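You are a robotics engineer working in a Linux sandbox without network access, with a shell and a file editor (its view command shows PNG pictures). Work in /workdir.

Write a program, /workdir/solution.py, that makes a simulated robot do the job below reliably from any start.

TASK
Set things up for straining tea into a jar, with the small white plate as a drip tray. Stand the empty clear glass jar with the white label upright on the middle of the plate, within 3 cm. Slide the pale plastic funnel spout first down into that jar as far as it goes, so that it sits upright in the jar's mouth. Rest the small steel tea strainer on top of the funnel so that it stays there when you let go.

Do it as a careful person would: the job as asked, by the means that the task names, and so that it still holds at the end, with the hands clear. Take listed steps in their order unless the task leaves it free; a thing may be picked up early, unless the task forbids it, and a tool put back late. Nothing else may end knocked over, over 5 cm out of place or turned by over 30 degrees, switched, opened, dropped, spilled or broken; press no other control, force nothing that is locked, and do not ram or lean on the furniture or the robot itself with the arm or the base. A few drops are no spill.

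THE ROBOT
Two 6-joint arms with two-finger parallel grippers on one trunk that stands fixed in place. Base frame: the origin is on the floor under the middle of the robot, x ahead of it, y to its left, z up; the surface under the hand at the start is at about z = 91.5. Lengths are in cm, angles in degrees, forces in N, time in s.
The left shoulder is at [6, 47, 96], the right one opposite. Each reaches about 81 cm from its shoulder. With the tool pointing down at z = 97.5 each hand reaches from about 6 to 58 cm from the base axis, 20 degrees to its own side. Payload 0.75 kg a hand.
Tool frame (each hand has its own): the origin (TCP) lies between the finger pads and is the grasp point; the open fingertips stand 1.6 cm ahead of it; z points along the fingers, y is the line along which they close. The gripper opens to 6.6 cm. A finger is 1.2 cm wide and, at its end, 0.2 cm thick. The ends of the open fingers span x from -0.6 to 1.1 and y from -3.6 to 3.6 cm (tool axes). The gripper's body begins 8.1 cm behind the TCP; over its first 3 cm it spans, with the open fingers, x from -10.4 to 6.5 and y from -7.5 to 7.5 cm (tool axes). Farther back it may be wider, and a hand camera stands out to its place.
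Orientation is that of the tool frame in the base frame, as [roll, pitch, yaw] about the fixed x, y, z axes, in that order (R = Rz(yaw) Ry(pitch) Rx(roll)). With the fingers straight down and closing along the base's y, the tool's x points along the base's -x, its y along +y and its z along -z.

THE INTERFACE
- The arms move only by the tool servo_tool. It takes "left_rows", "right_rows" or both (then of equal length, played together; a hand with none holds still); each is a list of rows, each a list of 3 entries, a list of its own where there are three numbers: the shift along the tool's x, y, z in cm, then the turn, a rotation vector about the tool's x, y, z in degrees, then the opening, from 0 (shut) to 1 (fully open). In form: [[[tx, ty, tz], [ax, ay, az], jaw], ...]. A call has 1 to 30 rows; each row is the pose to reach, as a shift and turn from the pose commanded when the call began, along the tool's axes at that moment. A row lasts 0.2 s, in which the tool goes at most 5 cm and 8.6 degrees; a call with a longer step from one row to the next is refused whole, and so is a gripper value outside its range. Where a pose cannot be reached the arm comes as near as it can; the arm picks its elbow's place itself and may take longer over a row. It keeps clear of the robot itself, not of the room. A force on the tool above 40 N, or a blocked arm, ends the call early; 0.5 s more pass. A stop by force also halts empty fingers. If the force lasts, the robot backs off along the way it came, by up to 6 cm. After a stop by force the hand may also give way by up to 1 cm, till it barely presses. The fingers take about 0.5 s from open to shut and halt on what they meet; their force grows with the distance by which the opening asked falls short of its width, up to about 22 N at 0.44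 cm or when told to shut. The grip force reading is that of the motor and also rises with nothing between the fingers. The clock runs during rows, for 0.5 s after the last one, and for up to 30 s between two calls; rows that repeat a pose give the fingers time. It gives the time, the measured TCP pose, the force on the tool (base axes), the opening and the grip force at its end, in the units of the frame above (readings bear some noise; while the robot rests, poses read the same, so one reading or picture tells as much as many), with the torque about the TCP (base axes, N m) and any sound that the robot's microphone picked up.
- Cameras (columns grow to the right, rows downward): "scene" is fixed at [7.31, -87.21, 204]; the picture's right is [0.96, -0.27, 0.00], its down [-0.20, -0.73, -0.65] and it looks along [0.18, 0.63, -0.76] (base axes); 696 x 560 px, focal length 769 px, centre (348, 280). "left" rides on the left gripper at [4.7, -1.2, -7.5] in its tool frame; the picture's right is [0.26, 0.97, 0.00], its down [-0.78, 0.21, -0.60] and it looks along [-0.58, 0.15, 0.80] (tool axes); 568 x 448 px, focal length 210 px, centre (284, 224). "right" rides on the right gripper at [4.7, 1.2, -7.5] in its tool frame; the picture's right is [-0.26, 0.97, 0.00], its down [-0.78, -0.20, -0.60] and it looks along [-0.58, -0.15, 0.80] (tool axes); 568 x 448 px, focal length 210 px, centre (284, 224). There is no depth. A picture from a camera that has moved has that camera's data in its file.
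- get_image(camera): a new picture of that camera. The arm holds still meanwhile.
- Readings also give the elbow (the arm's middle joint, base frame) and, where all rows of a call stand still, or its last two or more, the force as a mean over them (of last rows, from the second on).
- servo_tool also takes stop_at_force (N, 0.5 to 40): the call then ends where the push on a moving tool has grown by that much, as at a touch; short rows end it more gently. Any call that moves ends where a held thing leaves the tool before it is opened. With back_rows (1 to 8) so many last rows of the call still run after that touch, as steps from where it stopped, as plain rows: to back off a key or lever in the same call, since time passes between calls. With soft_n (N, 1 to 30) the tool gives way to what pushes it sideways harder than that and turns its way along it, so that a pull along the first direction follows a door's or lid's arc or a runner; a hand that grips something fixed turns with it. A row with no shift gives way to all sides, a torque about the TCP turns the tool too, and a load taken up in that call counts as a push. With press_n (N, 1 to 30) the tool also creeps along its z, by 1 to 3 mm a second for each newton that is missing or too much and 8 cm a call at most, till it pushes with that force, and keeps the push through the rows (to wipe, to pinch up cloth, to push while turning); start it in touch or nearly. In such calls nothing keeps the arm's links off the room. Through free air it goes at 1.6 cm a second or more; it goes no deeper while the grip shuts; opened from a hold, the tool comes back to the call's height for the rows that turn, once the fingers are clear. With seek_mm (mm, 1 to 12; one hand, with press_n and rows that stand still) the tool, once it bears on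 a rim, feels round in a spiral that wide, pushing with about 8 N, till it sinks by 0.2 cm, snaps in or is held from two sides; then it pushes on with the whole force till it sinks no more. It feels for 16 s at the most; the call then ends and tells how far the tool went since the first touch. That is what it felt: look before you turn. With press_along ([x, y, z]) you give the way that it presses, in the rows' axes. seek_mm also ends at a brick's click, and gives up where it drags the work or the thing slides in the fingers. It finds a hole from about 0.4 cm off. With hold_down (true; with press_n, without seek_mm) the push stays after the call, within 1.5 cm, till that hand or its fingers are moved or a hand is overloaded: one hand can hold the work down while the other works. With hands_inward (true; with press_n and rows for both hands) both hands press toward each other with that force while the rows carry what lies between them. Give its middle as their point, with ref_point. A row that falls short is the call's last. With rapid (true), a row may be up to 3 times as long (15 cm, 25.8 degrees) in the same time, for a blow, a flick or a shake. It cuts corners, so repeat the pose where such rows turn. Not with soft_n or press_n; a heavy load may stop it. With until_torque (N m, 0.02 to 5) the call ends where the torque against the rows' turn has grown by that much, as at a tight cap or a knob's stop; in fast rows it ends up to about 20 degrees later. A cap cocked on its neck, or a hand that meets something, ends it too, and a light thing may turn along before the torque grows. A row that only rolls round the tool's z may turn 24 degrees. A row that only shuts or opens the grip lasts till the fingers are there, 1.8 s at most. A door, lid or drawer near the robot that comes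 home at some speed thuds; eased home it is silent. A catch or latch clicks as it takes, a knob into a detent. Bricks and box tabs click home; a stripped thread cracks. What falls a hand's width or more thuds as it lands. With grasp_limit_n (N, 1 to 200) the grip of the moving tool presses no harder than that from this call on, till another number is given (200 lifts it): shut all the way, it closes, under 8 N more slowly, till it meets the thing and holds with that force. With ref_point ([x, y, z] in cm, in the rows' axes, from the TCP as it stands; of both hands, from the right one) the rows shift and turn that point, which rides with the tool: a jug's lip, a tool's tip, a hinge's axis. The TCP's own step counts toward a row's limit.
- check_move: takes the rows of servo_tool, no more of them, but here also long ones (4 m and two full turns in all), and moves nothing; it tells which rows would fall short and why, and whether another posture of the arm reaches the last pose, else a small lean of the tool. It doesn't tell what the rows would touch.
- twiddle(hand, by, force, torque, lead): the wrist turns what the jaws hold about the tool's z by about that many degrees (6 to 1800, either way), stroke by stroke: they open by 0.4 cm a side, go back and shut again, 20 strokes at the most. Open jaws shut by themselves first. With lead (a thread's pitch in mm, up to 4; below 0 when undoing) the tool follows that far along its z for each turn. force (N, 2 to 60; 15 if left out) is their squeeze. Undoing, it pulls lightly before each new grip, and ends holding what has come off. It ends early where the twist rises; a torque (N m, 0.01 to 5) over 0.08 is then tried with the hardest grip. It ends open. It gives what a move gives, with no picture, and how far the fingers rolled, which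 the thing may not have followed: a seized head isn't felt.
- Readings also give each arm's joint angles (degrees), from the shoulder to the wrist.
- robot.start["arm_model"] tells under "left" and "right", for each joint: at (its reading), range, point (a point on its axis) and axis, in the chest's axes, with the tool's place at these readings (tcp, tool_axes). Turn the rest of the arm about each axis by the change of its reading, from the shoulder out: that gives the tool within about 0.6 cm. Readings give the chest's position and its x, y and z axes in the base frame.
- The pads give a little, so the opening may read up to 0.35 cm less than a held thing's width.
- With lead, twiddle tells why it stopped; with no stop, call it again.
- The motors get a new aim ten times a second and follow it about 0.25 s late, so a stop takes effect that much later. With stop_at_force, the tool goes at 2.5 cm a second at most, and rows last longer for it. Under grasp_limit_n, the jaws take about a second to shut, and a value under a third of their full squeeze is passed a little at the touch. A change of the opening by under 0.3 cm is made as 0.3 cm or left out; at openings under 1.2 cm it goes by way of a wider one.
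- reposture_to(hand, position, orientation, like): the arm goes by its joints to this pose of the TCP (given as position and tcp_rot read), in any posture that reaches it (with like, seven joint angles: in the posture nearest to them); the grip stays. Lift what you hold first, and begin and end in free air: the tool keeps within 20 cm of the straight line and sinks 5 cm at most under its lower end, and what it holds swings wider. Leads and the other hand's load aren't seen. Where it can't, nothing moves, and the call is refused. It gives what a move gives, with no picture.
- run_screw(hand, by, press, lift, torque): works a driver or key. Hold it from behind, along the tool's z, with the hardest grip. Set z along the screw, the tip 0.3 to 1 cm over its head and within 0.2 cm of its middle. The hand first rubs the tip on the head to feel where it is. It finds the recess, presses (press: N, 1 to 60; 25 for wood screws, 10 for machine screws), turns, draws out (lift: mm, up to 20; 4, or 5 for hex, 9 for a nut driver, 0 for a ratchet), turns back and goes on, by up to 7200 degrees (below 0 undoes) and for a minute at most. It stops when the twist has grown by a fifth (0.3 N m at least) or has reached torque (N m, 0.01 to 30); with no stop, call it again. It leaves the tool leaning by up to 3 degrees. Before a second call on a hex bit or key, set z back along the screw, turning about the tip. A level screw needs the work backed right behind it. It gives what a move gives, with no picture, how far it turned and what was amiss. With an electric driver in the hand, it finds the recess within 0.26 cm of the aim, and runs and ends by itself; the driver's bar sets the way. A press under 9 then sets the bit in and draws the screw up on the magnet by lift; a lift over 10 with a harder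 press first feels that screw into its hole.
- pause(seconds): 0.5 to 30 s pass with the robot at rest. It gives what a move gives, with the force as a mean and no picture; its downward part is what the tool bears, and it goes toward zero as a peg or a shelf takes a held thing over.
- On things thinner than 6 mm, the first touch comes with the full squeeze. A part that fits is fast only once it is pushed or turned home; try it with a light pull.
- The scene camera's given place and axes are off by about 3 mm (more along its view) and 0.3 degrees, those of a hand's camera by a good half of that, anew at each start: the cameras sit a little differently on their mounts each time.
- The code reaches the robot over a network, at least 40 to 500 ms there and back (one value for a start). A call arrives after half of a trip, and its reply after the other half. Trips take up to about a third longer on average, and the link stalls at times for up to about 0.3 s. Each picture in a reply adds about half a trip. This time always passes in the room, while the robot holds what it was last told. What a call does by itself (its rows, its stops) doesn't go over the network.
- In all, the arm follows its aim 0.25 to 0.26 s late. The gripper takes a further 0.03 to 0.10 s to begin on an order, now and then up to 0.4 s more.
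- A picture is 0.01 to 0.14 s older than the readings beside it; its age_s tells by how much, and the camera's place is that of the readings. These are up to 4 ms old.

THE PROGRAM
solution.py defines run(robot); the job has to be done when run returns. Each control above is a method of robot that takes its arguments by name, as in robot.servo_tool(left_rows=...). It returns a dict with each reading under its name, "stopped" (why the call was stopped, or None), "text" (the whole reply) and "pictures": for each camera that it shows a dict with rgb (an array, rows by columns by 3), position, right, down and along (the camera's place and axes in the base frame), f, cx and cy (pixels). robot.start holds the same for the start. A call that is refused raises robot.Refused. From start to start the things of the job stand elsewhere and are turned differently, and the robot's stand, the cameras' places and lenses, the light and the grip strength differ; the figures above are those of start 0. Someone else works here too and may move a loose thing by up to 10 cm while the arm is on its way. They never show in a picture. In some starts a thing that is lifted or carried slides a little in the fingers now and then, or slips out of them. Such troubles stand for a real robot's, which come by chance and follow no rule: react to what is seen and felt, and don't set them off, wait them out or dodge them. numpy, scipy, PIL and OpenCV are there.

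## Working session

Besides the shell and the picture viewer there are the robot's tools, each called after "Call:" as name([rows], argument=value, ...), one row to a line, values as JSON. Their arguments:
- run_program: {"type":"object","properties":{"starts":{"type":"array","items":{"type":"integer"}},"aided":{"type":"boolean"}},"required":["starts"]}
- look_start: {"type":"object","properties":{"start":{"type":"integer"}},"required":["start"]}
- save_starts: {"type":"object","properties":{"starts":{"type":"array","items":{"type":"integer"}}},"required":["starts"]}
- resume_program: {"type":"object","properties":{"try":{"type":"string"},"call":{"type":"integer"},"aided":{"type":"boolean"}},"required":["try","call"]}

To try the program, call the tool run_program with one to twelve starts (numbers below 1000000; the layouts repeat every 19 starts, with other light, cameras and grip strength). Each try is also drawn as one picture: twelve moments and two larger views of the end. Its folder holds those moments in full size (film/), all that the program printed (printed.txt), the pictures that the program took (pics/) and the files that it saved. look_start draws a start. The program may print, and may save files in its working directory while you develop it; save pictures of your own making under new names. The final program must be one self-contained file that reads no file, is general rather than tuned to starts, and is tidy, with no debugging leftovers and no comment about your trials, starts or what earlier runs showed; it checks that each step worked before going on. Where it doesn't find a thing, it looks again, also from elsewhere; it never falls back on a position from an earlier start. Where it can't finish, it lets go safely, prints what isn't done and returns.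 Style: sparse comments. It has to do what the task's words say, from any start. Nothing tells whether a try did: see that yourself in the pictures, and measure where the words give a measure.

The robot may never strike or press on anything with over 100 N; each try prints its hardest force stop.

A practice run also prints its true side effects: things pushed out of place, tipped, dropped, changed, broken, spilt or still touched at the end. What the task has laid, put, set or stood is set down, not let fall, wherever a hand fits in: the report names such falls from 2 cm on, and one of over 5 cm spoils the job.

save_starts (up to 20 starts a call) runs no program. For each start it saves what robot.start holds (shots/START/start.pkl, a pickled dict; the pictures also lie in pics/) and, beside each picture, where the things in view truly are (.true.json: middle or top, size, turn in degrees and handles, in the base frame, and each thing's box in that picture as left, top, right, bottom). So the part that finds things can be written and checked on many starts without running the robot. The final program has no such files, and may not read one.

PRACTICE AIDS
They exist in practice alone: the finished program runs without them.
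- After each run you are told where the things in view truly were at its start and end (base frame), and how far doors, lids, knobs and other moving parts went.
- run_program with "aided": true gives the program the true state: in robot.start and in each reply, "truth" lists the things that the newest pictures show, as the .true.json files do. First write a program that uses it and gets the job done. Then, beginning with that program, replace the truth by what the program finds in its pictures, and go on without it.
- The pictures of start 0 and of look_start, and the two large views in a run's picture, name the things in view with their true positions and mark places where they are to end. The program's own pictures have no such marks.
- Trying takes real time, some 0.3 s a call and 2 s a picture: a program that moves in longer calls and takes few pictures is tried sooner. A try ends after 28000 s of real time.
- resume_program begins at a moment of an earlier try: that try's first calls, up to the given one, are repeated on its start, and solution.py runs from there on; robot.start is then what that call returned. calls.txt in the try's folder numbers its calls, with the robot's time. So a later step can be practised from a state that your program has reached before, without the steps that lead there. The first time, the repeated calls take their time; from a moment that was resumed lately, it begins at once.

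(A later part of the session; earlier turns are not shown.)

```bash
cd /workdir && cat solution.py | sed -n 420,800p
```

```text
        self.ends = np.array([[0, 0, profile[0, 1], 1], [-length, 0, profile[-1, 1], 1]])
        self.rings, self.sides = np.float32(rings), np.float32(sides).reshape(-1, 4)

    def gap(self, frames, other):
        """How far the thing's two ends lie apart between poses."""
        return np.linalg.norm((frames - other)[..., :3, :] @ self.ends.T, axis=-2).max(axis=-1)

    def curves(self, eyes, stride=1):
        """For each place of the eye: points, tangents, their weights as lines, and as borders of the colour."""
        rings, sides = self.rings[::stride], self.sides[::stride]
        points, crease = rings[:, :3], rings[:, 12]
        below, above = (np.float32(eyes @ n.T > (n * points).sum(axis=1)) for n in (rings[:, 6:9], rings[:, 9:12]))
        line = np.maximum(np.abs(above - below), np.abs(crease) * (self.clear | (crease < 0) | (above + below > 0)))
        radius, z, slope, side = sides.T
        grazing = (radius + slope * (eyes[:, 2:] - z)) / np.hypot(eyes[:, :1], eyes[:, 1:2])
        angle = np.arctan2(eyes[:, 1:2], eyes[:, :1]) + side * np.arccos(np.clip(grazing, -1, 1))
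        across = rounded(angle, self.power / (self.power - 1))[0]
        across = np.sign(across) * np.abs(across) ** (1 / (self.power - 1))
        ones, there = np.ones_like(angle), np.float32(np.abs(grazing) < 1)
        fixed = np.broadcast_to(rings[:, :6], (len(eyes), len(rings), 6))
        moving = np.dstack([across * radius[:, None], z * ones, across * slope[:, None], ones])
        both = np.concatenate([fixed, moving], axis=1)
        return both[..., :3], both[..., 3:], np.hstack([line, there]), np.hstack([above - below, there * side])

    def support(self, view, frames, sigma, stride=1):
        """How well the view bears out each pose: 0 for chance, about 1 for a clear and whole outline."""
        local = np.float32(inverse(view.frame) @ frames)
        back, origin = local[:, :3, :3].transpose(0, 2, 1), local[:, :3, 3]
        points, tangents, line, border = self.curves(-(back @ origin[..., None])[..., 0], stride)
        x, y, z = np.moveaxis(points @ back + origin[:, None], 2, 0)
        tx, ty, tz = np.moveaxis(tangents @ back, 2, 0)
        nx, ny = ty * z - y * tz, x * tz - tx * z
        size = np.hypot(nx, ny) + 1e-6
        nx, ny = nx / size, ny / size
        scale = np.float32(view.f) / np.maximum(z, 1e-3)
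        distance = np.median(np.linalg.norm(self.middle @ back + origin, axis=1))
        level = int(np.clip(np.round(2 * np.log2(sigma * view.f / distance / 0.7)), 0, 8))
        u, v = np.float32(view.centre)[:, None, None] + [x * scale, y * scale]
        seen = cv2.remap(view.edges(self.colour, level), u, v, cv2.INTER_LINEAR) * (z > 1)[..., None]
        lines = line * (seen[..., 0] * (nx * nx - ny * ny) + seen[..., 1] * 2 * nx * ny)
        borders = border * (seen[..., 2] * nx + seen[..., 3] * ny)
        return (lines + borders - self.chance * line * seen[..., 4]).sum(axis=1) / (line.sum(axis=1) + 1e-6)

    def score(self, views, frames, sigma, stride=1):
        parts = np.array_split(frames, len(frames) // 1000 + 1)
        return np.concatenate([sum(self.support(view, part, sigma, stride) for view in views) for part in parts])


class Cone(Shape):
    """An open cone. Where the eye looks in through its mouth, the outside is hidden and its wire, the throat, shows."""

    def curves(self, eyes, stride=1):
        points, tangents, line, border = super().curves(eyes, stride)
        first_side, depth, eyes = len(self.rings[::stride]), -points[..., 2:], eyes[:, None]
        at_mouth = points + (eyes - points) * depth / np.maximum(depth + eyes[..., 2:], 1e-3)
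        inside = (np.linalg.norm(at_mouth[..., :2], axis=2) < self.rings[:, 0].max() - 0.1) & (eyes[..., 2] > 0) & (depth[..., 0] > 0)
        throat = np.r_[self.rings[::stride, 12] < 0, np.zeros(line.shape[1] - first_side, bool)] & (depth[0, :, 0] > 0)
        shown = (inside == throat) & (line > 0)
        line[:, first_side:] = 1
        return np.where(shown[..., None], points, eyes), tangents, line, border


def hoop(radius, height, power=2.0):
    return np.c_[radius * rounded(np.linspace(0, 2 * np.pi, 17), power)[0], np.full(17, height)]


def mirrored(wire):
    wire = np.array(wire, float)
    return np.vstack([wire, wire[::-1][1:] * [1, -1, 1]])


PLATE = Shape([(9.95, 2.05, -1)], (0.5, 0.5, 0.5), 0.45, spacing=0.7)
JAR = Shape([(3.9, 0, 0.2), (4.15, 0.45, 0), (4.1, 8.9, 0.5), (3.7, 10.1, 0), (3.45, 11.45, 0.7)], (-7.0, 10.0, -7.0), 0.35,
            power=3.3, clear=True, wires=[hoop(3.17, 10.6, 3.3)], spacing=1.0)
FUNNEL = Cone([(0.35, -13.6, 0), (0.85, -7, 0), (4.55, -1, 0), (4.78, -0.35, 0.7), (4.7, 0, -1)], (-6.0, 0.0, 6.0), 0.4,
              wires=[hoop(0.72, -7)[::2]], spacing=0.6)
STRAINER = Shape([(1.5, -3.55, 0), (2.75, -2.2, 0), (3.35, 0, -1)], (0.0, 0.0, 0.0), 0.3, spacing=0.5, length=14,
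                 core=Shape([(3.35, 0, -1)], (0.0, 0.0, 0.0), 0.3, spacing=0.3),
                 wires=[mirrored([(-3.2, 0.95, -0.1), (-5, 0.62, -0.1), (-13.4, 0.8, -0.1), (-14, 0.55, -0.1), (-14.1, 0, -0.1)]),
                        mirrored([(3.25, 0.8, -0.1), (4.5, 0.6, -0.1), (4.75, 0, -0.1)])])


def spread(frames, changes, about):
    """Poses turned about a point of the thing by changes[:, :3] and shifted by changes[:, 3:]."""
    rots = Rotation.from_rotvec(changes[:, :3], degrees=True).as_matrix()
    out = np.array(np.broadcast_to(frames, (len(changes), 4, 4)))
    pivot = out[:, :3, :3] @ about + out[:, :3, 3]
    out[:, :3, :3] = rots @ out[:, :3, :3]
    out[:, :3, 3] = pivot + changes[:, 3:] - out[:, :3, :3] @ about
    return out


def refine(shape, views, frame, freedom, sigmas=(0.4, 0.25, 0.15, 0.08, 0.04), about=None, hold=0.0, count=240):
    """Best pose near the given one. Freedom gives the likely size of each turn and shift."""
    about = shape.middle if about is None else np.array(about, float)
    rng, freedom = np.random.default_rng(0), np.array(freedom, float)
    mean, cover = np.zeros(6), np.eye(6)
    for sigma in np.repeat(sigmas, 3):
        tries = rng.multivariate_normal(mean, cover, count) * (freedom > 0)
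        scores = shape.score(views, spread(frame, tries * freedom, about), sigma) - hold * (tries ** 2).sum(axis=1)
        best = tries[np.argsort(-scores)[:count // 10]]
        cover = 0.25 * cover + 0.9 * (best - mean).T @ (best - mean) / len(best)
        mean = best.mean(axis=0)
    found = spread(frame, mean[None] * freedom, about)
    return found[0], shape.score(views, found, 0.1)[0]


def scatter(rest, headings, near, reach):
    """The resting pose all over the counter within reach of a place, turned to each heading."""
    places = np.mgrid[22:62:0.7, -42:48:0.7].reshape(2, -1).T
    places = places[np.linalg.norm(places - near[:2], axis=1) < reach]
    frames = np.tile([pose(rot=turn(UP * angle)) @ rest for angle in headings], (len(places), 1, 1, 1))
    frames[:, :, :2, 3] += places[:, None]
    return frames.reshape(-1, 4, 4)


def peaks(shape, views, frames, freedom, count=5):
    """The few most likely poses near any of the given ones, with their scores."""
    rng = np.random.default_rng(0)
    frames = np.repeat(frames[np.argsort(-(shape.core or shape).score(views, frames, 0.3, 3))[:300]], 16, axis=0)
    changes = rng.normal(size=(len(frames), 6)) * freedom
    if shape.core:
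        frames, changes = np.tile(frames, (4, 1, 1)), np.tile(changes, (4, 1))
        changes[:, 2] = rng.uniform(-25, 25, len(frames))
    tries = spread(frames, changes, shape.middle)
    frames, found = tries[np.argsort(-shape.score(views, tries, 0.2, 2))], []
    while len(frames) and len(found) < count:
        found.append(refine(shape, views, frames[0], freedom, sigmas=(0.2, 0.1, 0.05), count=150))
        frames = frames[shape.gap(frames, frames[0]) > 2]
    return found


PLATE_FLOOR, JAR_HEIGHT, FUNNEL_SEAT, STRAINER_PITCH = 0.6, 11.4, 3.4, -14.5


class Thing:
    """One of the job's things, with its pose as last seen.

    Drums (x, low z, high z, radius) enclose it. Rests are the ways it can lie on the counter, the usual one first,
    each with the headings that look different. Grips give a cost and the tool's pose in the thing's frame.
    Ways give a cost and the poses that lead to its place on the top of another thing.
    """

    symmetry, doubt = 3, (0, 0, 0, 0.35, 0.35, 0.1)

    def __init__(self):
        self.pose, self.home, self.lost, self.laid = None, None, False, 0

    @property
    def askew(self):
        """Degrees by which it leans from its usual rest."""
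        return 0 if self.pose is None else np.linalg.norm(swing(self.pose[2, :3], self.rests[0][0][2, :3]))

    @property
    def upset(self):
        return self.lost or self.askew > 6

    @property
    def freedom(self):
        return np.maximum(self.doubt, (2, 2, 2, 0, 0, 0.25)) if self.askew > 6 else np.array(self.doubt)

    def found(self, frame):
        """Of the poses that look alike, keeps the one that is turned least."""
        if self.pose is None:
            self.pose = self.home = frame
        twins = [frame @ pose(rot=turn(UP * angle)) for angle in range(0, 360, self.symmetry)]
        self.pose, self.lost = max(twins, key=lambda one: (one * self.pose)[:3, :3].sum()), False

    def way_out(self, grip):
        """In the tool's axes: towards the thing's top, in the plane of the fingers."""
        return unit(grip[2, :3] * [1, 0, 1])

    def over(self, grip, by):
        return self.pose @ grip @ pose(by * self.way_out(grip))

    def room(self, balls):
        local = apply(inverse(self.pose), balls[:, :3])
        x, low, high, radius = np.array(self.drums, float).T[:, :, None]
        out = np.array([np.hypot(local[:, 0] - x, local[:, 1]) - radius, np.maximum(low - local[:, 2], local[:, 2] - high)])
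        return (np.linalg.norm(np.maximum(out, 0), axis=0) + np.minimum(out.max(axis=0), 0) - balls[:, 3]).min()

    def balls(self, frame):
        points = apply(frame, self.shape.rings[::2, :3])
        return np.c_[points, np.zeros(len(points))]

    def lowest(self, frame):
        return self.balls(frame)[:, 2].min()


class Plate(Thing):
    name, shape, drums = "plate", PLATE, [(0, 0, 2, 10)]
    rests = [(pose(UP * COUNTER), [0])]

    @property
    def top(self):
        return apply(self.pose, PLATE_FLOOR * UP)


class Tumbler(Thing):
    drums = [(0, 0, 9.2, 4)]


class Jar(Thing):
    name, shape, drums = "jar", JAR, [(0, 0, JAR_HEIGHT, 4.7)]
    rests = [(pose(UP * COUNTER), (0, 30, 60)), (pose(UP * (COUNTER + 4.15), turn([0, 90, 0])), range(0, 360, 20))]
    symmetry, doubt = 90, (0, 0, 10, 0.35, 0.35, 0.15)
    jaw, widths = 0.42, (0.15, 1.2)

    @property
    def top(self):
        return apply(self.pose, JAR_HEIGHT * UP)

    def lift(self, top):
        return 4.8 + self.askew / 14

    def grips(self):
        """The neck's wall between the fingers, which point outward as the shoulder below it does."""
        for wall, side, lean in product(range(0, 360, 90), (90, -90), (10, 20, 30, 40, 48, 56)):
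            place = 3.4 * heading(wall) + 11.1 * UP - 0.3 * np.sin(np.radians(lean)) * heading(wall + side)
            yield 0.03 * lean + 0.4 * (side < 0), pose(place, turn(15 * heading(wall - 90)) @ tool_rot(wall + side, lean))

    def ways(self, top, arm):
        """It may touch down a little short and aslant, which needs less reach."""
        away = bearing(top - arm.shoulder)
        for yaw, ease in product(range(0, 360, 10), (0, 1)):
            rot = turn(heading(away - 90) * 4 * ease) @ turn(UP * yaw)
            yield 1.6 * ease, [pose(top + UP * z - 0.5 * ease * heading(away), rot) for z in (4, -0.3)]


class Funnel(Thing):
    name, shape, drums = "funnel", FUNNEL, [(0, -3, 0, 4.8), (0, -6, -3, 3), (0, -13.6, -6, 1.2)]
    rests = [(pose(UP * (COUNTER + 14.8)), [0]), (pose(UP * (COUNTER + 4.55), turn([0, 71.6, 0])), range(0, 360, 20))]
    doubt, jaw, widths = (2, 2, 0, 0.35, 0.35, 0.15), 0.5, (0.12, 1.3)

    @property
    def top(self):
        """The middle of the rim, if it stood upright where it is seated."""
        return apply(self.pose, -FUNNEL_SEAT * UP) + FUNNEL_SEAT * UP

    def dips_into(self, mouth):
        tip = apply(self.pose, -13.6 * UP) - mouth
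        return self.askew < 35 and tip[2] < -3 and np.linalg.norm(tip[:2]) < 4.2

    def lift(self, top):
        return 2 if self.dips_into(top) else 10

    def grips(self):
        """The rim between the fingers, which point inward as the cone does."""
        for towards, side, lean in product(range(0, 360, 20), (-90, 90), (10, 20, 30) if self.askew < 30 else range(-45, 50, 15)):
            rot = tool_rot(towards, 20, side) @ turn([0, -lean, 0])
            yield 0.05 * abs(lean) + 0.1 * (side > 0), pose(-4.55 * heading(towards) - 0.45 * UP, rot)

    def ways(self, top, arm):
        """The spout may enter aslant, which needs less reach."""
        axis = heading(bearing(top - arm.shoulder) - 90)
        if self.dips_into(top):
            choices = [(0.4 * slant, ((slant + 2, 5.4), (slant, FUNNEL_SEAT))) for slant in (0, 3, 6, 9)]
        else:
            choices = [(0.02 * slant, ((slant, 15.4), (slant * 0.7, 10), (0, 5.6), (0, FUNNEL_SEAT))) for slant in (0, 10, 20, 30)]
        for yaw, (cost, stages) in product(range(0, 360, 15), choices):
            yield cost, [pose(top, turn(axis * angle)) @ pose(UP * z, turn(UP * yaw)) for angle, z in stages]


class Strainer(Thing):
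    name, shape = "strainer", STRAINER
    drums = [(0, -3.6, 0.2, 3.5)] + [(x, -0.3, 0.2, 1.5) for x in (4, -5, -7.5, -10, -12.8)]
    rests = [(pose(UP * (COUNTER + z), turn(angles)), range(0, 360, 45))
             for z, angles in ((3.7, [0, STRAINER_PITCH, 0]), (0.1, [180, 0, 0]))]
    symmetry, doubt = 360, (0, 0, 3, 0.35, 0.35, 0.1)
    jaw, widths = 0.7, (1.0, 2.2)

    def lift(self, top):
        return 4

    def grips(self):
        """Across the handle, clear of the funnel's rim. Upside down it lies flat, and only the very fingertips get at it."""
        for lean in (10, 20, 30, 40, 50):
            if self.askew < 90:
                yield 0.02 * lean, pose([-8, 0, 0.6], tool_rot(0, lean + STRAINER_PITCH))
            else:
                yield 0.04 * abs(lean - 40), backed(pose([-7, 0, 0], tool_rot(0, 180 - lean, 180)), 1.5)

    def way_out(self, grip):
        return -UP

    def ways(self, top, arm):
        """The basket well forward in the funnel, so that the handle does not tip it, and the hook down first."""
        for yaw, slant in product(range(0, 360, 10), (0, 10, 20)):
            stages = ((0.2, 5.2, 4 - slant), (0.4, 1.6, 4 - slant / 4), (0.65, -0.15, 4))
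            yield 0.02 * slant, [pose(top + UP * z + forward * heading(yaw), turn(UP * yaw) @ turn([0, pitch, 0]))
                                 for forward, z, pitch in stages]

    def ways_down(self, grip, spots):
        """The tool's poses that lay it right way up. If it has swung in the fingers, the counter turns it back."""
        lean = np.degrees(np.arctan2(grip[0, 2], -grip[2, 2]))
        excess = max(wrap(lean - 100) + 100 - STRAINER_PITCH - 30, 0)
        droop = min(max(excess / 2, excess - 35), 85)
        hinge = apply(grip, 0.5 * UP)
        for spot, turned in product(spots, (0, 20, -20, 180, 160, 200)):
            yaw = bearing(spot[:3, 0]) + turned
            hook, tools = apply(spot, [-4.7, 0, 0]) + 9.3 * heading(yaw), []
            for done in np.linspace(0, 1, 8):
                frame = pose(hook, turn(UP * yaw) @ turn([0, STRAINER_PITCH + droop * (1 - done), 0])) @ pose([-4.75, 0, 0])
                frame = shifted(frame, UP * (COUNTER - self.lowest(frame)))
                tools.append(frame @ pose(hinge, turn([0, excess * done, 0])) @ pose(-hinge) @ grip)
            yield frame, tools


class Mishap(Exception):
    """A step went wrong and may be tried again."""


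class Hold:
    """A thing in a hand. The grip is the tool's pose in the thing's frame."""

    def __init__(self, arm, thing, lift):
        self.arm, self.thing, self.lift, self.trail = arm, thing, lift, []
        self.origin, self.taken_at = thing.pose, arm.tool
        self.note()

    def note(self):
        self.grip = inverse(self.thing.pose) @ self.arm.tool

    def carry(self):
        self.thing.pose = self.arm.tool @ inverse(self.grip)

    @property
    def firm(self):
        return self.arm.opening > self.thing.widths[0]


class Eyes:
    """Takes pictures, all in the scene camera's frame, and finds things in them."""

    def __init__(self, robot, arms, plate):
        self.robot, self.arms, self.plate = robot, arms, plate
        self.reference = grain(self.scene())[0]

    def scene(self):
        view = View(self.robot.get_image(camera="scene")["pictures"]["scene"])
        for arm in self.arms:
            view.hide_balls(arm.bulk())
        return view

    def hand(self, arm):
        view = View(self.robot.get_image(camera=arm.side)["pictures"][arm.side], arm.read[:3, 3], arm.error)
        view.hide_fingers(arm.side, arm.opening)
        view.sure = locate_camera(view, self.reference, arm.doubt) >= 16
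        if view.sure:
            arm.error, arm.checked = view.change, arm.read
        view.correct(arm.error)
        return view

    def hover(self, thing, frames, rest):
        """How far the thing would float over the counter or the plate, for each pose."""
        marks = np.c_[thing.shape.rings[::3, :3], np.ones(len(thing.shape.rings[::3]))].T
        x, y, z = np.moveaxis(frames[:, :3] @ marks, 1, 0)
        if thing is not self.plate and self.plate.pose is not None:
            z = z - np.interp(np.hypot(x - self.plate.pose[0, 3], y - self.plate.pose[1, 3]), (6, 10, 10.1), (PLATE_FLOOR, 2, 0))
        return z.min(axis=1) - (rest[2] @ marks).min()

    def search(self, thing, views, reach, least=0.4):
        """Looks for the thing within reach of where it was. True if one place stands out."""
        fallen = thing is not self.plate and thing.upset
        near, found = np.array([40, 0]) if thing.pose is None else thing.pose[:2, 3], []
        for rest, headings in thing.rests if fallen else thing.rests[:1]:
            frames = scatter(rest, headings, near, reach)
            frames[:, 2, 3] -= np.concatenate([self.hover(thing, part, rest) for part in np.array_split(frames, 40)])
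            for frame, score in peaks(thing.shape, views, frames, (7, 7, 10, 0.5, 0.5, 0.5) if fallen else thing.doubt):
                oddness = [abs(self.hover(thing, frame[None], rest)[0]) / 0.6, np.linalg.norm(swing(frame[2, :3], rest[2, :3])) / 18]
                found.append((frame, score / (1 + (np.maximum(oddness, 1) ** 2 - 1).sum() / 3)))
        if thing.pose is not None:
            freedom = (10, 10, 10, 1, 1, 1) if thing.lost else np.maximum(thing.freedom, (2, 2, 0, 0, 0, 0.3))
            frame, score = refine(thing.shape, views, thing.pose, freedom, hold=0.005)
            found.append((frame, score * (1 if thing.lost else 1.15)))
        best, score = max(found, key=lambda one: one[1])
        middle = np.r_[thing.shape.middle, 1]
        rival = max([other for frame, other in found if np.linalg.norm((frame - best) @ middle) > 5], default=0)
        if score < least or score < 1.3 * rival:
            return False
        thing.found(best)
```

```bash
cd /workdir && cat solution.py | sed -n 800,1200p
```

```text
        thing.found(best)
        return True

    def follow(self, thing, views, freedom, least):
        """Corrects the thing's pose by a little. False if the views do not show it there."""
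        frame, score = refine(thing.shape, views, thing.pose, freedom, hold=0.004)
        if score >= least:
            thing.pose = frame
        return score >= least

    def in_hand(self, hold, views, freedom):
        """Finds how a held thing lies, which may have slid or swung between the fingers."""
        hold.carry()
        thing, about, rng = hold.thing, hold.grip[:3, 3], np.random.default_rng(0)
        frame, score = refine(thing.shape, views, thing.pose, freedom, about=about, hold=0.004)
        swings = np.c_[rng.uniform(-180, 180, (3000, 1)) * hold.arm.tool[:3, 1], rng.normal(0, 0.4, (3000, 3))]
        tries = spread(thing.pose, swings, about)
        start = tries[np.argmax(thing.shape.score(views, tries, 0.2, 2))]
        swung, better = refine(thing.shape, views, start, (6, 6, 6, 0.5, 0.5, 0.5), about=about, hold=0.004)
        hangs = COUNTER - 1.5 < thing.lowest(swung) < thing.lowest(thing.pose) + 1
        if hangs and better > max(1.2 * score + 0.08, 0.18):
            frame, score = swung, better
        if score > 0.1:
            thing.pose = frame
            hold.note()
        return score > 0.1


class Job:
    def __init__(self, robot):
        self.robot = robot
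        self.arms = self.left, self.right = Arm(robot, "left"), Arm(robot, "right")
        self.things = self.plate, self.jar, self.funnel, self.strainer = Plate(), Jar(), Funnel(), Strainer()
        self.tumbler, self.front, self.back = Tumbler(), 31.0, 52.0
        self.hold, self.eyes, self.tried, self.way_out = None, None, [], -UP

    def other(self, arm):
        return self.left if arm is self.right else self.right

    def across(self, arm, tool):
        """Whether the hand is then on the other arm's side of the plate."""
        return (self.plate.pose - tool)[1, 3] * np.sign(arm.shoulder[1]) > 6

    def room(self, balls, but=None):
        """Clearance from the counter, the things, and whatever stands behind them."""
        x, _, z, radius = balls.T
        gaps = [(z - radius - COUNTER).min(), (np.maximum(self.back - x, z - COUNTER - 22) - radius).min()]
        known = [thing for thing in (*self.things, self.tumbler) if thing is not but and thing.pose is not None]
        return min(gaps + [thing.room(balls) for thing in known])

    def move(self, arm, *goals, **options):
        if arm.slack(goals[-1]) < -2:
            raise Mishap(f"the {arm.side} arm cannot reach that far")
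        done = arm.go(*goals, **options)
        if self.hold:
            self.hold.arm.sense(arm.reply)
            self.hold.carry()
            if not self.hold.firm:
                raise Mishap(f"the {self.hold.thing.name} slipped")
        if arm.reply["stopped"]:
            raise Mishap(arm.reply["stopped"].split(";")[0])
        if not done and np.linalg.norm((arm.tool - goals[-1])[:3, 3]) > 1.5:
            raise Mishap(f"the {arm.side} arm fell short")

    def travel(self, arm, goal, speed=3.5, within=None):
        """Goes to the goal by the lowest path that is clear and within reach."""
        def room(tool):
            if self.hold and self.hold.arm is arm:
                return self.room(np.vstack([arm.balls(tool), self.hold.thing.balls(tool @ inverse(self.hold.grip))]), self.hold.thing)
            return self.room(arm.balls(tool))

        def raised(tool, level):
            tool = shifted(tool, UP * max(level - tool[2, 3], 0))
            for _ in range(8):
                if arm.slack(tool) < 0.5 and np.linalg.norm(arm.to_wrist(tool)) > 40:
                    tool = shifted(tool, -heading(bearing(arm.to_wrist(tool))))
            return tool

        def merit(route):
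            path = [tool for start, end in zip([arm.tool] + route, route) for tool in arm.between(start, end, 2)]
            return min(min(map(room, path)) - needed, 2 * min(map(arm.slack, path)), 0)

        if not within and alike(arm.tool, goal, 1.5):
            return
        needed = min(2.5, room(arm.tool) - 0.3, room(goal) - 0.3)
        top, line = max(arm.tool[2, 3], goal[2, 3]), arm.between(arm.tool, goal, 2)
        corners = arm.tool, line[len(line) // 3], line[2 * len(line) // 3], goal
        routes = [[goal]] + [[raised(tool, top + extra) for tool in corners] + [goal] for extra in (0, 3, 6, 10, 14)]
        self.move(arm, *max(routes, key=merit), speed=speed, within=within)

    def park(self, arm):
        side = np.sign(arm.shoulder[1])
        self.travel(arm, pose([18, 60 * side, 110], tool_rot(50 * side)), speed=4.5)

    def watch(self, arm, place, around=0, lean=5, far=19, avoid=()):
        """Points the open hand, and so its camera, at a place. It keeps clear of the other hand at the poses to avoid."""
        def merit(option):
            cost, tool = option
            gaps = [1 + clearance(arm.balls(tool), self.other(arm).balls(there)) for there in avoid]
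            return min(arm.slack(tool), 1) + min(self.room(arm.balls(tool)), 3, *gaps) - cost

        towards = bearing(place - arm.shoulder) + around
        options = [(0.02 * more + 0.01 * back, backed(pose(place, tool_rot(towards, lean + more)), far + back))
                   for more, back in product(range(0, 50, 5), (0, 4, 8, 14))]
        self.travel(arm, max(options, key=merit)[1])

    def watch_stack(self, arm, height=7, avoid=()):
        self.watch(arm, np.r_[self.plate.pose[:2, 3], COUNTER + height], lean=47 - height, far=22, avoid=avoid)

    def survey(self, things):
        """Looks over the whole counter with all cameras, and again from elsewhere for what is missing."""
        for around, far in ((15, 19), (-20, 26)):
            views, middle = [], np.array([36, 0, COUNTER + 6]) if self.plate.pose is None else apply(self.plate.pose, [0, 0, 6])
            for arm in self.arms:
                self.park(self.other(arm))
                side = np.sign(arm.shoulder[1])
                for x, y in ((-7, 29), (-2, 18), (-5, 6)):
                    self.watch(arm, middle + [x, y * side, 0], around * side, 10, far)
                    views.append(self.eyes.hand(arm))
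            self.park(self.right)
            views = [view for view in views if view.sure] + [self.eyes.scene()]
            things = [thing for thing in things if not self.eyes.search(thing, views, 99)]
            if not things:
                return
        raise Mishap(f"the {things[0].name} is nowhere to be seen")

    def find(self, thing):
        """Looks for the thing near where it was, then everywhere."""
        place, views = apply(thing.pose, thing.shape.middle), []
        if thing.lost:
            place[2] = COUNTER + 5
        arm = min(self.arms, key=lambda arm: np.linalg.norm(place - arm.shoulder))
        self.park(self.other(arm))
        for around in (-30, 25):
            self.watch(arm, place, around)
            views.append(self.eyes.hand(arm))
            if (len(views) > 1 or not thing.upset) and self.eyes.search(thing, views + [self.eyes.scene()], 16, least=0.5):
                return
        thing.lost = True
        self.survey([thing])

    def best_way(self, arm, thing, target, grip, start):
        """The merit and the poses of the best way to the thing's place, for a hand that starts at this pose."""
        def merit(cost, poses):
            turning = np.linalg.norm(turn_of(poses[0][:3, :3] @ grip[:3, :3] @ start[:3, :3].T))
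            return min(2, *(arm.slack(frame @ grip) for frame in poses)) - cost - 0.005 * turning

        options = [(merit(cost, poses), poses) for cost, poses in thing.ways(target.top, arm)
                   if arm.slack(poses[-1] @ grip) > -0.5 and (poses[-1] @ grip)[2, 2] < -0.4]
        return max(options, key=lambda option: option[0], default=(-9, None))

    def best_grip(self, thing, target):
        """The merit, the arm and the grip that serve best both to take the thing and to put it in its place.

        The strainer may also be taken just to be laid down better.
        """
        options = []
        for arm, (cost, grip) in product(self.arms, thing.grips()):
            tool, near = thing.pose @ grip, thing.over(grip, 4)
            slack = min(*map(arm.slack, (tool, near, shifted(tool, UP * thing.lift(target.top)))), 2)
            room = min(self.room(arm.balls(each, thing.jaw)[2:], thing) for each in (tool, near))
            if slack > 0 and room > 0:
                options.append((slack + min(room, 2) - cost - 0.5 * sum(alike(tool, old, 1) for old in self.tried), arm, grip))
        best = -np.inf, None, None
        for merit, arm, grip in sorted(options, key=lambda option: -option[0]):
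            if merit + 2 > best[0]:
                onward, way = self.best_way(arm, thing, target, grip, thing.pose @ grip)
                if (way or thing is self.strainer) and merit + onward > best[0]:
                    best = merit + onward, arm, grip
        return best

    def confirm(self, arm, thing, grip):
        """Checks from close by that the thing is still there, and makes its pose fit this hand's view."""
        was, view = thing.pose, self.eyes.hand(arm)
        self.eyes.search(thing, [view, self.eyes.scene()], 12, least=0.25)
        moved = np.linalg.norm((thing.pose - was) @ grip[:, 3]) > 1.5
        if moved or not self.eyes.follow(thing, [view], thing.freedom * [0, 0, 0, 1, 1, 1], 0.08):
            raise Mishap(f"the {thing.name} is not where it was")

    def take(self, thing, target):
        _, arm, grip = self.best_grip(thing, target)
        if arm is None:
            raise Mishap(f"the {thing.name} is out of reach")
        self.tried.append(thing.pose @ grip)
        self.park(self.other(arm))
        self.travel(arm, arm.short_of(thing.over(grip, 4), 5))
        self.confirm(arm, thing, grip)
        arm.jaw, self.way_out = thing.jaw, thing.way_out(grip)
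        for _ in range(3):
            self.move(arm, thing.over(grip, 4.2), speed=2, within=0.3)
            self.confirm(arm, thing, grip)
            if np.linalg.norm((arm.tool - thing.over(grip, 4.2))[:3, 3]) < 0.8:
                break
        goal = thing.pose @ grip
        self.move(arm, thing.over(grip, 3.2), goal, speed=1, touching=True)
        if np.linalg.norm((arm.tool - goal)[:3, 3]) > 1.2:
            raise Mishap(f"the fingers met the {thing.name} too soon")
        arm.base = arm.read
        self.move(arm, goal, speed=1, within=0.25)
        arm.grip(0)
        if not thing.widths[0] < arm.opening < thing.widths[1]:
            raise Mishap(f"the fingers missed the {thing.name}")
        self.hold = Hold(arm, thing, thing.lift(target.top))

    def lift(self):
        """Raises the held thing, and by more if it sags in the fingers."""
        hold, arm, missing = self.hold, self.hold.arm, self.hold.lift
        for _ in range(2):
            if missing > 0.8:
                self.move(arm, shifted(arm.tool, UP * missing), speed=1.2, within=0.6)
                self.eyes.in_hand(hold, [self.eyes.hand(arm)], (5, 5, 5, 0.3, 0.3, 0.3))
                missing = min(hold.thing.lowest(hold.origin) + hold.lift - hold.thing.lowest(hold.thing.pose), 3)

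    def check_hold(self):
        """Looks at the held thing with all cameras, and gives their views."""
        hold = self.hold
        own = self.eyes.hand(hold.arm)
        seen = self.eyes.in_hand(hold, [own], (5, 5, 5, 0.3, 0.3, 0.3))
        views = [own] + [view for view in (self.eyes.hand(self.other(hold.arm)), self.eyes.scene()) if view.sure]
        if not self.eyes.in_hand(hold, views, (2, 2, 2, 0.5, 0.5, 0.3)) and not seen:
            raise Mishap(f"the {hold.thing.name} cannot be made out in the fingers")
        return views

    def way_to(self, target):
        hold = self.hold
        way = self.best_way(hold.arm, hold.thing, target, hold.grip, hold.arm.tool)[1]
        if way is None:
            raise Mishap(f"the {hold.thing.name} needs a new grip")
        return way

    def come_over(self, target):
        """Brings the held thing to the start of its way. False if it or the target has moved meanwhile."""
        was, goal = target.pose, self.way_to(target)[0]
        self.travel(self.hold.arm, goal @ self.hold.grip, speed=1.3, within=0.3)
        views = self.check_hold()
        if not self.eyes.follow(target, views, target.freedom, 0.25) and not self.eyes.search(target, views, 14):
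            raise Mishap(f"the {target.name} is not where it was")
        return apart(target.pose, was) < 1.5 and self.hold.thing.shape.gap(self.hold.thing.pose, goal) < 2

    def enter(self, target):
        """Follows the way up to its last stage. False if the thing has shifted in the fingers."""
        hold, way = self.hold, self.way_to(target)[:-1]
        if len(way) == 1:
            return True
        hold.trail = [frame @ hold.grip for frame in way]
        self.move(hold.arm, *hold.trail, speed=0.9, within=0.25)
        self.eyes.follow(target, self.check_hold(), target.freedom, 0.25)
        return hold.thing.shape.gap(hold.thing.pose, way[-1]) < 3.3

    def back_out(self):
        hold = self.hold
        above, hold.trail = [tool for tool in hold.trail if tool[2, 3] > hold.arm.tool[2, 3] + 0.5], []
        if above:
            self.move(hold.arm, *above[::-1], speed=0.9)

    def put(self, target):
        """Takes the held thing to its place on the target, checking at each stage, and lets go."""
        hold, arm = self.hold, self.hold.arm
        tools = [frame @ hold.grip for frame in self.way_to(target)]
        if self.across(arm, arm.tool):
            self.travel(arm, tools[0], speed=1.3)
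        self.watch_stack(self.other(arm), 12 if target is self.funnel else 7, tools)
        for _ in range(5):
            if self.come_over(target) and self.enter(target):
                break
            self.back_out()
        else:
            raise Mishap(f"the {hold.thing.name} does not come over the {target.name}")
        near, down = (frame @ hold.grip for frame in self.way_to(target)[-2:])
        self.move(arm, near, down, speed=0.5, touching=True)
        if hold.thing is not self.jar and (arm.tool - down)[2, 3] > 0.2:
            arm.base = arm.read
            self.move(arm, down, speed=0.5)
        hold.thing.laid += 1
        self.release(arm)

    def release(self, arm):
        arm.grip(self.hold.thing.jaw if self.hold else max(arm.jaw, 0.5))
        self.hold = None
        arm.go(arm.short_of(arm.tool @ pose(4.5 * self.way_out), 1), speed=1.2)
        arm.jaw = 1

    def way_back(self, hold):
        """The tool's poses that set the held thing down again; the strainer so that one arm or the other can go on with it."""
        def merit(option):
            thing.pose, tools = option
            balls = thing.balls(shifted(thing.pose, UP * 1.5))
            room = min(self.room(balls, thing), balls[:, 0].min() - self.front)
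            prospect = np.clip(self.best_grip(thing, self.funnel)[0], -2, 3)
            return 3 * min(0.5, *map(hold.arm.slack, tools)) + min(room, 1) + 0.2 * prospect - 0.02 * apart(thing.pose, thing.home)

        thing = hold.thing
        if thing is not self.strainer:
            return [shifted(hold.origin @ hold.grip, UP * z) for z in (hold.lift, 0)]
        tools = max(thing.ways_down(hold.grip, (thing.home, hold.origin)), key=merit)[1]
        hold.carry()
        return [shifted(tools[0], UP * 2), *tools]

    def put_back(self, hold):
        for over, *down in (self.way_back(hold), [shifted(hold.taken_at, UP * hold.lift), hold.taken_at]):
            if hold.firm and min(map(hold.arm.slack, down)) > -1:
                with suppress(Mishap):
                    self.back_out()
                    if self.across(hold.arm, over):
                        self.park(self.other(hold.arm))
                    self.travel(hold.arm, over, speed=1.3, within=0.3)
                    self.move(hold.arm, *down, speed=0.6, touching=True)
                    return

    def let_go(self):
        """Frees the fingers without dropping anything."""
        if self.hold:
            if self.hold.firm:
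                self.put_back(self.hold)
            self.hold.thing.lost = True
        for arm in self.arms:
            if arm.jaw < 1:
                self.release(arm)

    def steps(self):
        """Each a thing, what it goes on, whether it is there, and the words for it if not."""
        def on(thing, target, off, height, margin):
            known = all(each.pose is not None and not each.lost for each in (thing, target))
            return known and apart(thing.pose, target.pose) < off and abs((thing.pose - target.pose)[2, 3] - height) < margin

        standing = on(self.jar, self.plate, 2.4, PLATE_FLOOR, 1.5) and tilt(self.jar.pose) < 9
        seated = on(self.funnel, self.jar, 1.5, JAR_HEIGHT + FUNNEL_SEAT, 1.2)
        resting = on(self.strainer, self.funnel, 2.5, 0, 2) and tilt(self.strainer.pose) < 25
        straight = seated and tilt(self.funnel.pose) < np.clip(3 + 1.5 * (self.funnel.laid + self.strainer.laid), 6, 10)
        return [(self.jar, self.plate, standing, "the jar does not stand on the middle of the plate"),
                (self.funnel, self.jar, straight or seated and resting, "the funnel does not sit upright in the jar"),
                (self.strainer, self.funnel, resting and straight, "the strainer does not rest on the upright funnel")]

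    def progress(self):
        """The number of steps that are done, in their order."""
        return [*(done for _, _, done, _ in self.steps()), False].index(False)

    def review(self):
        """Looks at the stack from both sides, and elsewhere for whatever is missing."""
        if self.progress():
            for arm in sorted(self.arms, key=lambda arm: not self.across(arm, arm.tool)):
                self.watch_stack(arm)
            views = [view for view in (*map(self.eyes.hand, self.arms), self.eyes.scene()) if view.sure]
            for thing in self.things[:self.progress() + 1]:
                thing.lost = not self.eyes.follow(thing, views, np.maximum(thing.doubt, (3, 3, 0, 0.4, 0.4, 0.3)), 0.25)
        for thing in self.things:
            if thing.lost:
                self.find(thing)

    def advance(self):
        """Does the first step that is not done."""
        step = self.progress()
        thing, target, _, _ = self.steps()[step]
        self.find(thing)
        if self.progress() == step:
            if any(done for _, _, done, _ in self.steps()[step + 1:]):
                raise Mishap(f"the {thing.name} cannot be moved under its load")
            self.take(thing, target)
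            self.lift()
            self.put(target)

    def work(self):
        for arm in self.arms:
            self.park(arm)
        self.eyes = Eyes(self.robot, self.arms, self.plate)
        self.eyes.search(self.plate, [self.eyes.scene()], 99, least=0.25)
        self.survey(self.things)
        self.tumbler.pose = pose(np.r_[self.funnel.pose[:2, 3], COUNTER])
        self.front, self.back = self.plate.pose[0, 3] - 10, max(thing.pose[0, 3] for thing in self.things) + 11
        troubles = []
        for _ in range(24):
            try:
                self.review()
                if self.progress() == 3:
                    return
                self.advance()
            except Mishap as mishap:
                troubles.append(str(mishap))
                if troubles.count(str(mishap)) > 6:
                    raise
                print(f"Trying again: {mishap}.")
                self.let_go()


def run(robot):
    job = Job(robot)
    try:
        job.work()
    except (Mishap, robot.Refused) as trouble:
        print(f"Stopping: {trouble}.")
    with suppress(Mishap, robot.Refused):
        job.let_go()
        for arm in job.arms:
            job.park(arm)
    for _, _, done, words in job.steps():
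        if not done:
            print(f"Not done: {words}.")
```

```bash
cd /workdir && ls runs/034_start133 runs/034_start133/film; cat runs/034_start133/printed.txt; cat runs/034_start132/printed.txt; ls runs/034_start133/pics | head -80
```

```text
runs/034_start133:
calls.txt
film
film.png
pics
printed.txt
solution.py

runs/034_start133/film:
00_0s.png
01_13s.png
02_34s.png
03_68s.png
04_94s.png
05_110s.png
06_130s.png
07_152s.png
08_184s.png
09_215s.png
10_251s.png
11_290s.png
Trying again: the right arm fell short.
000_left.json
000_left.png
000_right.json
000_right.png
000_scene.json
000_scene.png
004_scene.json
004_scene.png
005_scene.json
005_scene.png
007_left.json
007_left.png
010_left.json
010_left.png
012_left.json
012_left.png
016_right.json
016_right.png
019_right.json
019_right.png
021_right.json
021_right.png
024_scene.json
024_scene.png
027_left.json
027_left.png
028_scene.json
028_scene.png
031_left.json
031_left.png
032_scene.json
032_scene.png
034_left.json
034_left.png
035_scene.json
035_scene.png
042_left.json
042_left.png
048_left.json
048_left.png
049_right.json
049_right.png
050_scene.json
050_scene.png
058_left.json
058_left.png
059_right.json
059_right.png
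060_scene.json
060_scene.png
064_right.json
064_right.png
065_scene.json
065_scene.png
068_right.json
068_right.png
069_scene.json
069_scene.png
071_right.json
071_right.png
072_scene.json
072_scene.png
079_right.json
079_right.png
084_right.json
084_right.png
085_left.json
085_left.png
086_scene.json
086_scene.png
092_right.json
092_right.png
093_left.json
093_left.png
094_scene.json
094_scene.png
101_left.json
101_left.png
102_right.json
102_right.png
```

View /workdir/runs/034_start133/film.png

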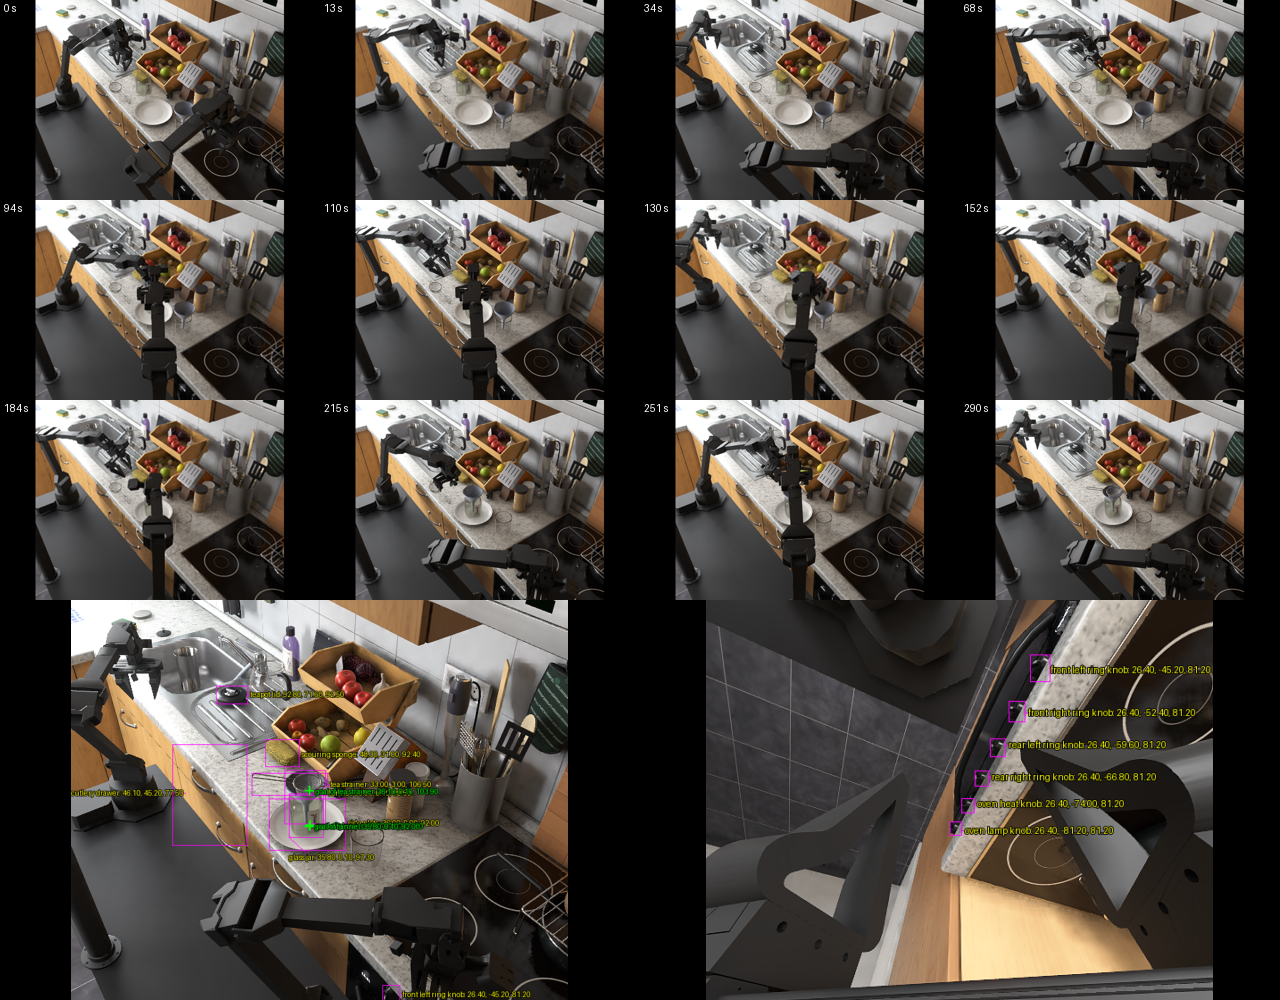

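```bash
cd /workdir && cat mk.sh; ls src; cat src/x_log.py; cat runs/034_start132/calls.txt | awk '{printf "%s:%s:%s  ", $1,$2,substr($4,1,3)}'
```

```text
#!/bin/bash
# mk.sh dev|drop|final
cd /workdir
P="a_geom b_arm c_view d_shape e_things f_job"
case $1 in final) ;; dev) P="$P x_rec x_log";; drop) P="$P x_rec x_log x_drop";; esac
python3 build.py $P
python3 -c "import solution"; wc -l solution.py
a_geom.py
b_arm.py
c_view.py
d_shape.py
e_things.py
f_job.py
x_aided.py
x_aided2.py
x_collect.py
x_drop.py
x_head.py
x_jt.py
x_log.py
x_rec.py
x_resume.py


import time as _time
_NAMES = {'plate': 'side plate', 'jar': 'glass jar', 'funnel': 'funnel', 'strainer': 'tea strainer'}
_TR, _REC = {}, [None]
def _truths():
    for n, k, r in _REC[0].log[_truths.at:]:
        for t in r.get('truth', []):
            if 'centre' in t: _TR[t['name']] = t
    _truths.at = len(_REC[0].log)
_truths.at = 0
def _vs(th):
    if th.pose is None: return 'none'
    _truths(); t = _TR.get(_NAMES[th.name]); X = th.pose
    c = apply(X, {'plate': [0, 0, 1], 'jar': [0, 0, 5.7], 'funnel': [0, 0, -6.8], 'strainer': [-4.88, 0, -.08]}[th.name])
    s = f"{th.name} {X[:3,3]} yaw {bearing(X[:3,0]):.0f} up {np.degrees(X[:2,2]).round(0)} ask {th.askew:.0f}"
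    if t: s += f" | d {c - t['centre']} yaw {t['yaw']} tilt {t['tilt']}"
    return s
def _wrap(cls, name, after):
    f = getattr(cls, name)
    def g(self, *a, **k):
        t0 = _time.process_time()
        try: r = f(self, *a, **k)
        except Mishap as e:
            if not getattr(e, 'said', 0): say('!! MISHAP in', name, e); e.said = 1
            raise
        after(self, r, _time.process_time() - t0, *a, **k); return r
    setattr(cls, name, g)
_refine, _locate, _S = refine, locate_camera, []
def refine(shape, views, frame, *a, **k):
    r = _refine(shape, views, frame, *a, **k); _S.append((round(float(r[1]), 2), np.array([shape.support(v, r[0][None], .1)[0] for v in views]))); return r
def locate_camera(view, *a):
    view.agree = _locate(view, *a); return view.agree
def _n(): return len(_REC[0].log) - 1
def _search(s, r, dt, th, views, *a, **k):
    b = sorted(_S, key=lambda x: -x[0]); _S.clear(); say(f'  search {r}', [x[0] for x in b[:6]], b[0][1], _vs(th), f'{dt:.0f}s')
def _follow(s, r, dt, th, views, *a, **k):
    say(f'  follow {r}', *_S[-1], _vs(th)); _S.clear()
def _inhand(s, r, dt, hold, views, *a):
    say(f'  in_hand {r}', *_S[-2], _S[-1][0], _vs(hold.thing)); _S.clear()
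_wrap(Eyes, 'in_hand', _inhand); _wrap(Eyes, 'search', _search); _wrap(Eyes, 'follow', _follow)
_wrap(Eyes, 'hand', lambda s, r, dt, arm: say(f'  pic {_n()} {arm.side} {r.agree}', arm.error))
def _go(arm, r, dt, *g, **k):
    rp = arm.reply; s = arm.side
    say(f"go {_n()} {s} t{rp['time']} n{len(g)}", arm.tool[:3, 3], 'err', arm.tool[:3, 3] - g[-1][:3, 3], f'slack {arm.slack(g[-1]):.1f}', 'F', np.round(rp[s + '_ft_force']), 'o', arm.opening, rp['stopped'] or '', rp.get('sound') or '')
_wrap(Arm, 'go', _go)
_wrap(Arm, 'grip', lambda arm, r, dt, jaw, **k: say('GRIP', _n(), arm.side, jaw, arm.opening, arm.reply[arm.side + '_grip_force']))
_wrap(Job, 'best_grip', lambda s, r, dt, th, *a, **k: s.hold or say('PLAN', th.name, *([r[1].side, r[2][:3, 3], 'z', (th.pose @ r[2])[:3, 2]] if r[1] else []), f'{r[0]:.1f} {dt:.0f}s'))
for _m in ('move', 'confirm', 'take', 'lift', 'put', 'find', 'check_hold', 'come_over', 'enter', 'review', 'advance', 'put_back'): _wrap(Job, _m, lambda *a, **k: None)
_run = run
def run(robot):
    robot = _REC[0] = Rec(robot)
    try: _run(robot)
    finally:
        robot.save(); _truths()
        for n in _NAMES.values():
            if n in _TR: say('END', n, _TR[n]['centre'], _TR[n]['tilt'])
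        if _TR: print('tilts', [_TR[n]['tilt'] for n in _NAMES.values() if n in _TR])
1:2.7:ser  2:6.2:ser  3:6.4:get  4:6.8:get  5:11.2:ser  6:11.4:get  7:13.7:ser  8:13.9:get  9:16.5:ser  10:16.7:get  11:22.2:ser  12:26.2:ser  13:26.4:get  14:28.9:ser  15:29.2:get  16:31.8:ser  17:32.0:get  18:37.5:ser  19:37.8:get  20:60.0:ser  21:60.2:get  22:61.1:get  23:67.9:ser  24:68.1:get  25:69.1:get  26:73.3:ser  27:73.5:get  28:74.3:get  29:79.0:ser  30:80.1:ser  31:81.7:ser  32:83.6:ser  33:84.9:ser  34:85.2:get  35:87.8:ser  36:88.0:get  37:95.5:ser  38:99.1:ser  39:100.3:ser  40:100.5:get  41:102.1:get  42:103.0:get  43:111.1:ser  44:112.4:ser  45:114.4:ser  46:116.4:ser  47:116.7:get  48:117.6:get  49:118.5:get  50:126.7:ser  51:130.0:ser  52:130.2:get  53:131.0:get  54:140.3:ser  55:140.5:get  56:141.3:get  57:145.9:ser  58:146.2:get  59:147.0:get  60:152.9:ser  61:154.0:ser  62:155.5:ser  63:158.2:ser  64:158.4:get  65:166.0:ser  66:170.9:ser  67:171.1:get  68:173.3:get  69:174.0:get  70:181.1:ser  71:181.3:get  72:183.8:get  73:184.7:get  74:190.8:ser  75:194.7:ser  76:199.0:ser  77:200.3:ser  78:202.2:ser  79:203.9:ser  80:208.3:ser  81:208.5:get  82:209.4:get  83:210.2:get  84:217.7:ser  85:221.4:ser  86:221.6:get  87:225.3:ser  88:225.5:get  89:226.3:get  90:237.9:ser  91:238.1:get  92:239.0:get  93:248.6:ser  94:248.8:get  95:249.8:get  96:254.7:ser  97:255.8:ser  98:256.0:get  99:256.8:get  100:261.3:ser  101:262.4:ser  102:263.9:ser  103:266.7:ser  104:266.9:get  105:274.8:ser  106:279.6:ser  107:279.8:get  108:281.9:get  109:282.9:get  110:290.4:ser  111:290.6:get  112:292.7:get  113:293.6:get  114:300.6:ser  115:301.9:ser  116:303.9:ser  117:308.3:ser  118:308.5:get  119:309.5:get  120:310.5:get  121:319.4:ser  122:322.3:ser  123:322.5:get  124:323.4:get  125:327.8:ser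  126:328.0:get  127:328.7:get  128:332.8:ser  129:333.0:get  130:333.6:get  131:338.5:ser  132:339.6:ser  133:340.8:ser  134:342.3:ser  135:344.0:ser  136:344.2:get  137:351.6:ser  138:358.3:ser  139:359.4:ser  140:359.6:get  141:361.6:get  142:362.5:get  143:369.3:ser  144:369.5:get  145:371.3:get  146:372.3:get  147:379.1:ser  148:380.4:ser  149:382.3:ser  150:384.0:ser  151:385.4:ser  152:385.7:get  153:386.8:get  154:387.8:get  155:398.1:ser  156:403.8:ser  
```

```bash
cd /workdir && cat > solution.py <<'EOF'
def run(robot):
    print(robot.start["stopped"])
    print(robot.start["text"][:1500])
EOF
```

```text
(no output)
```

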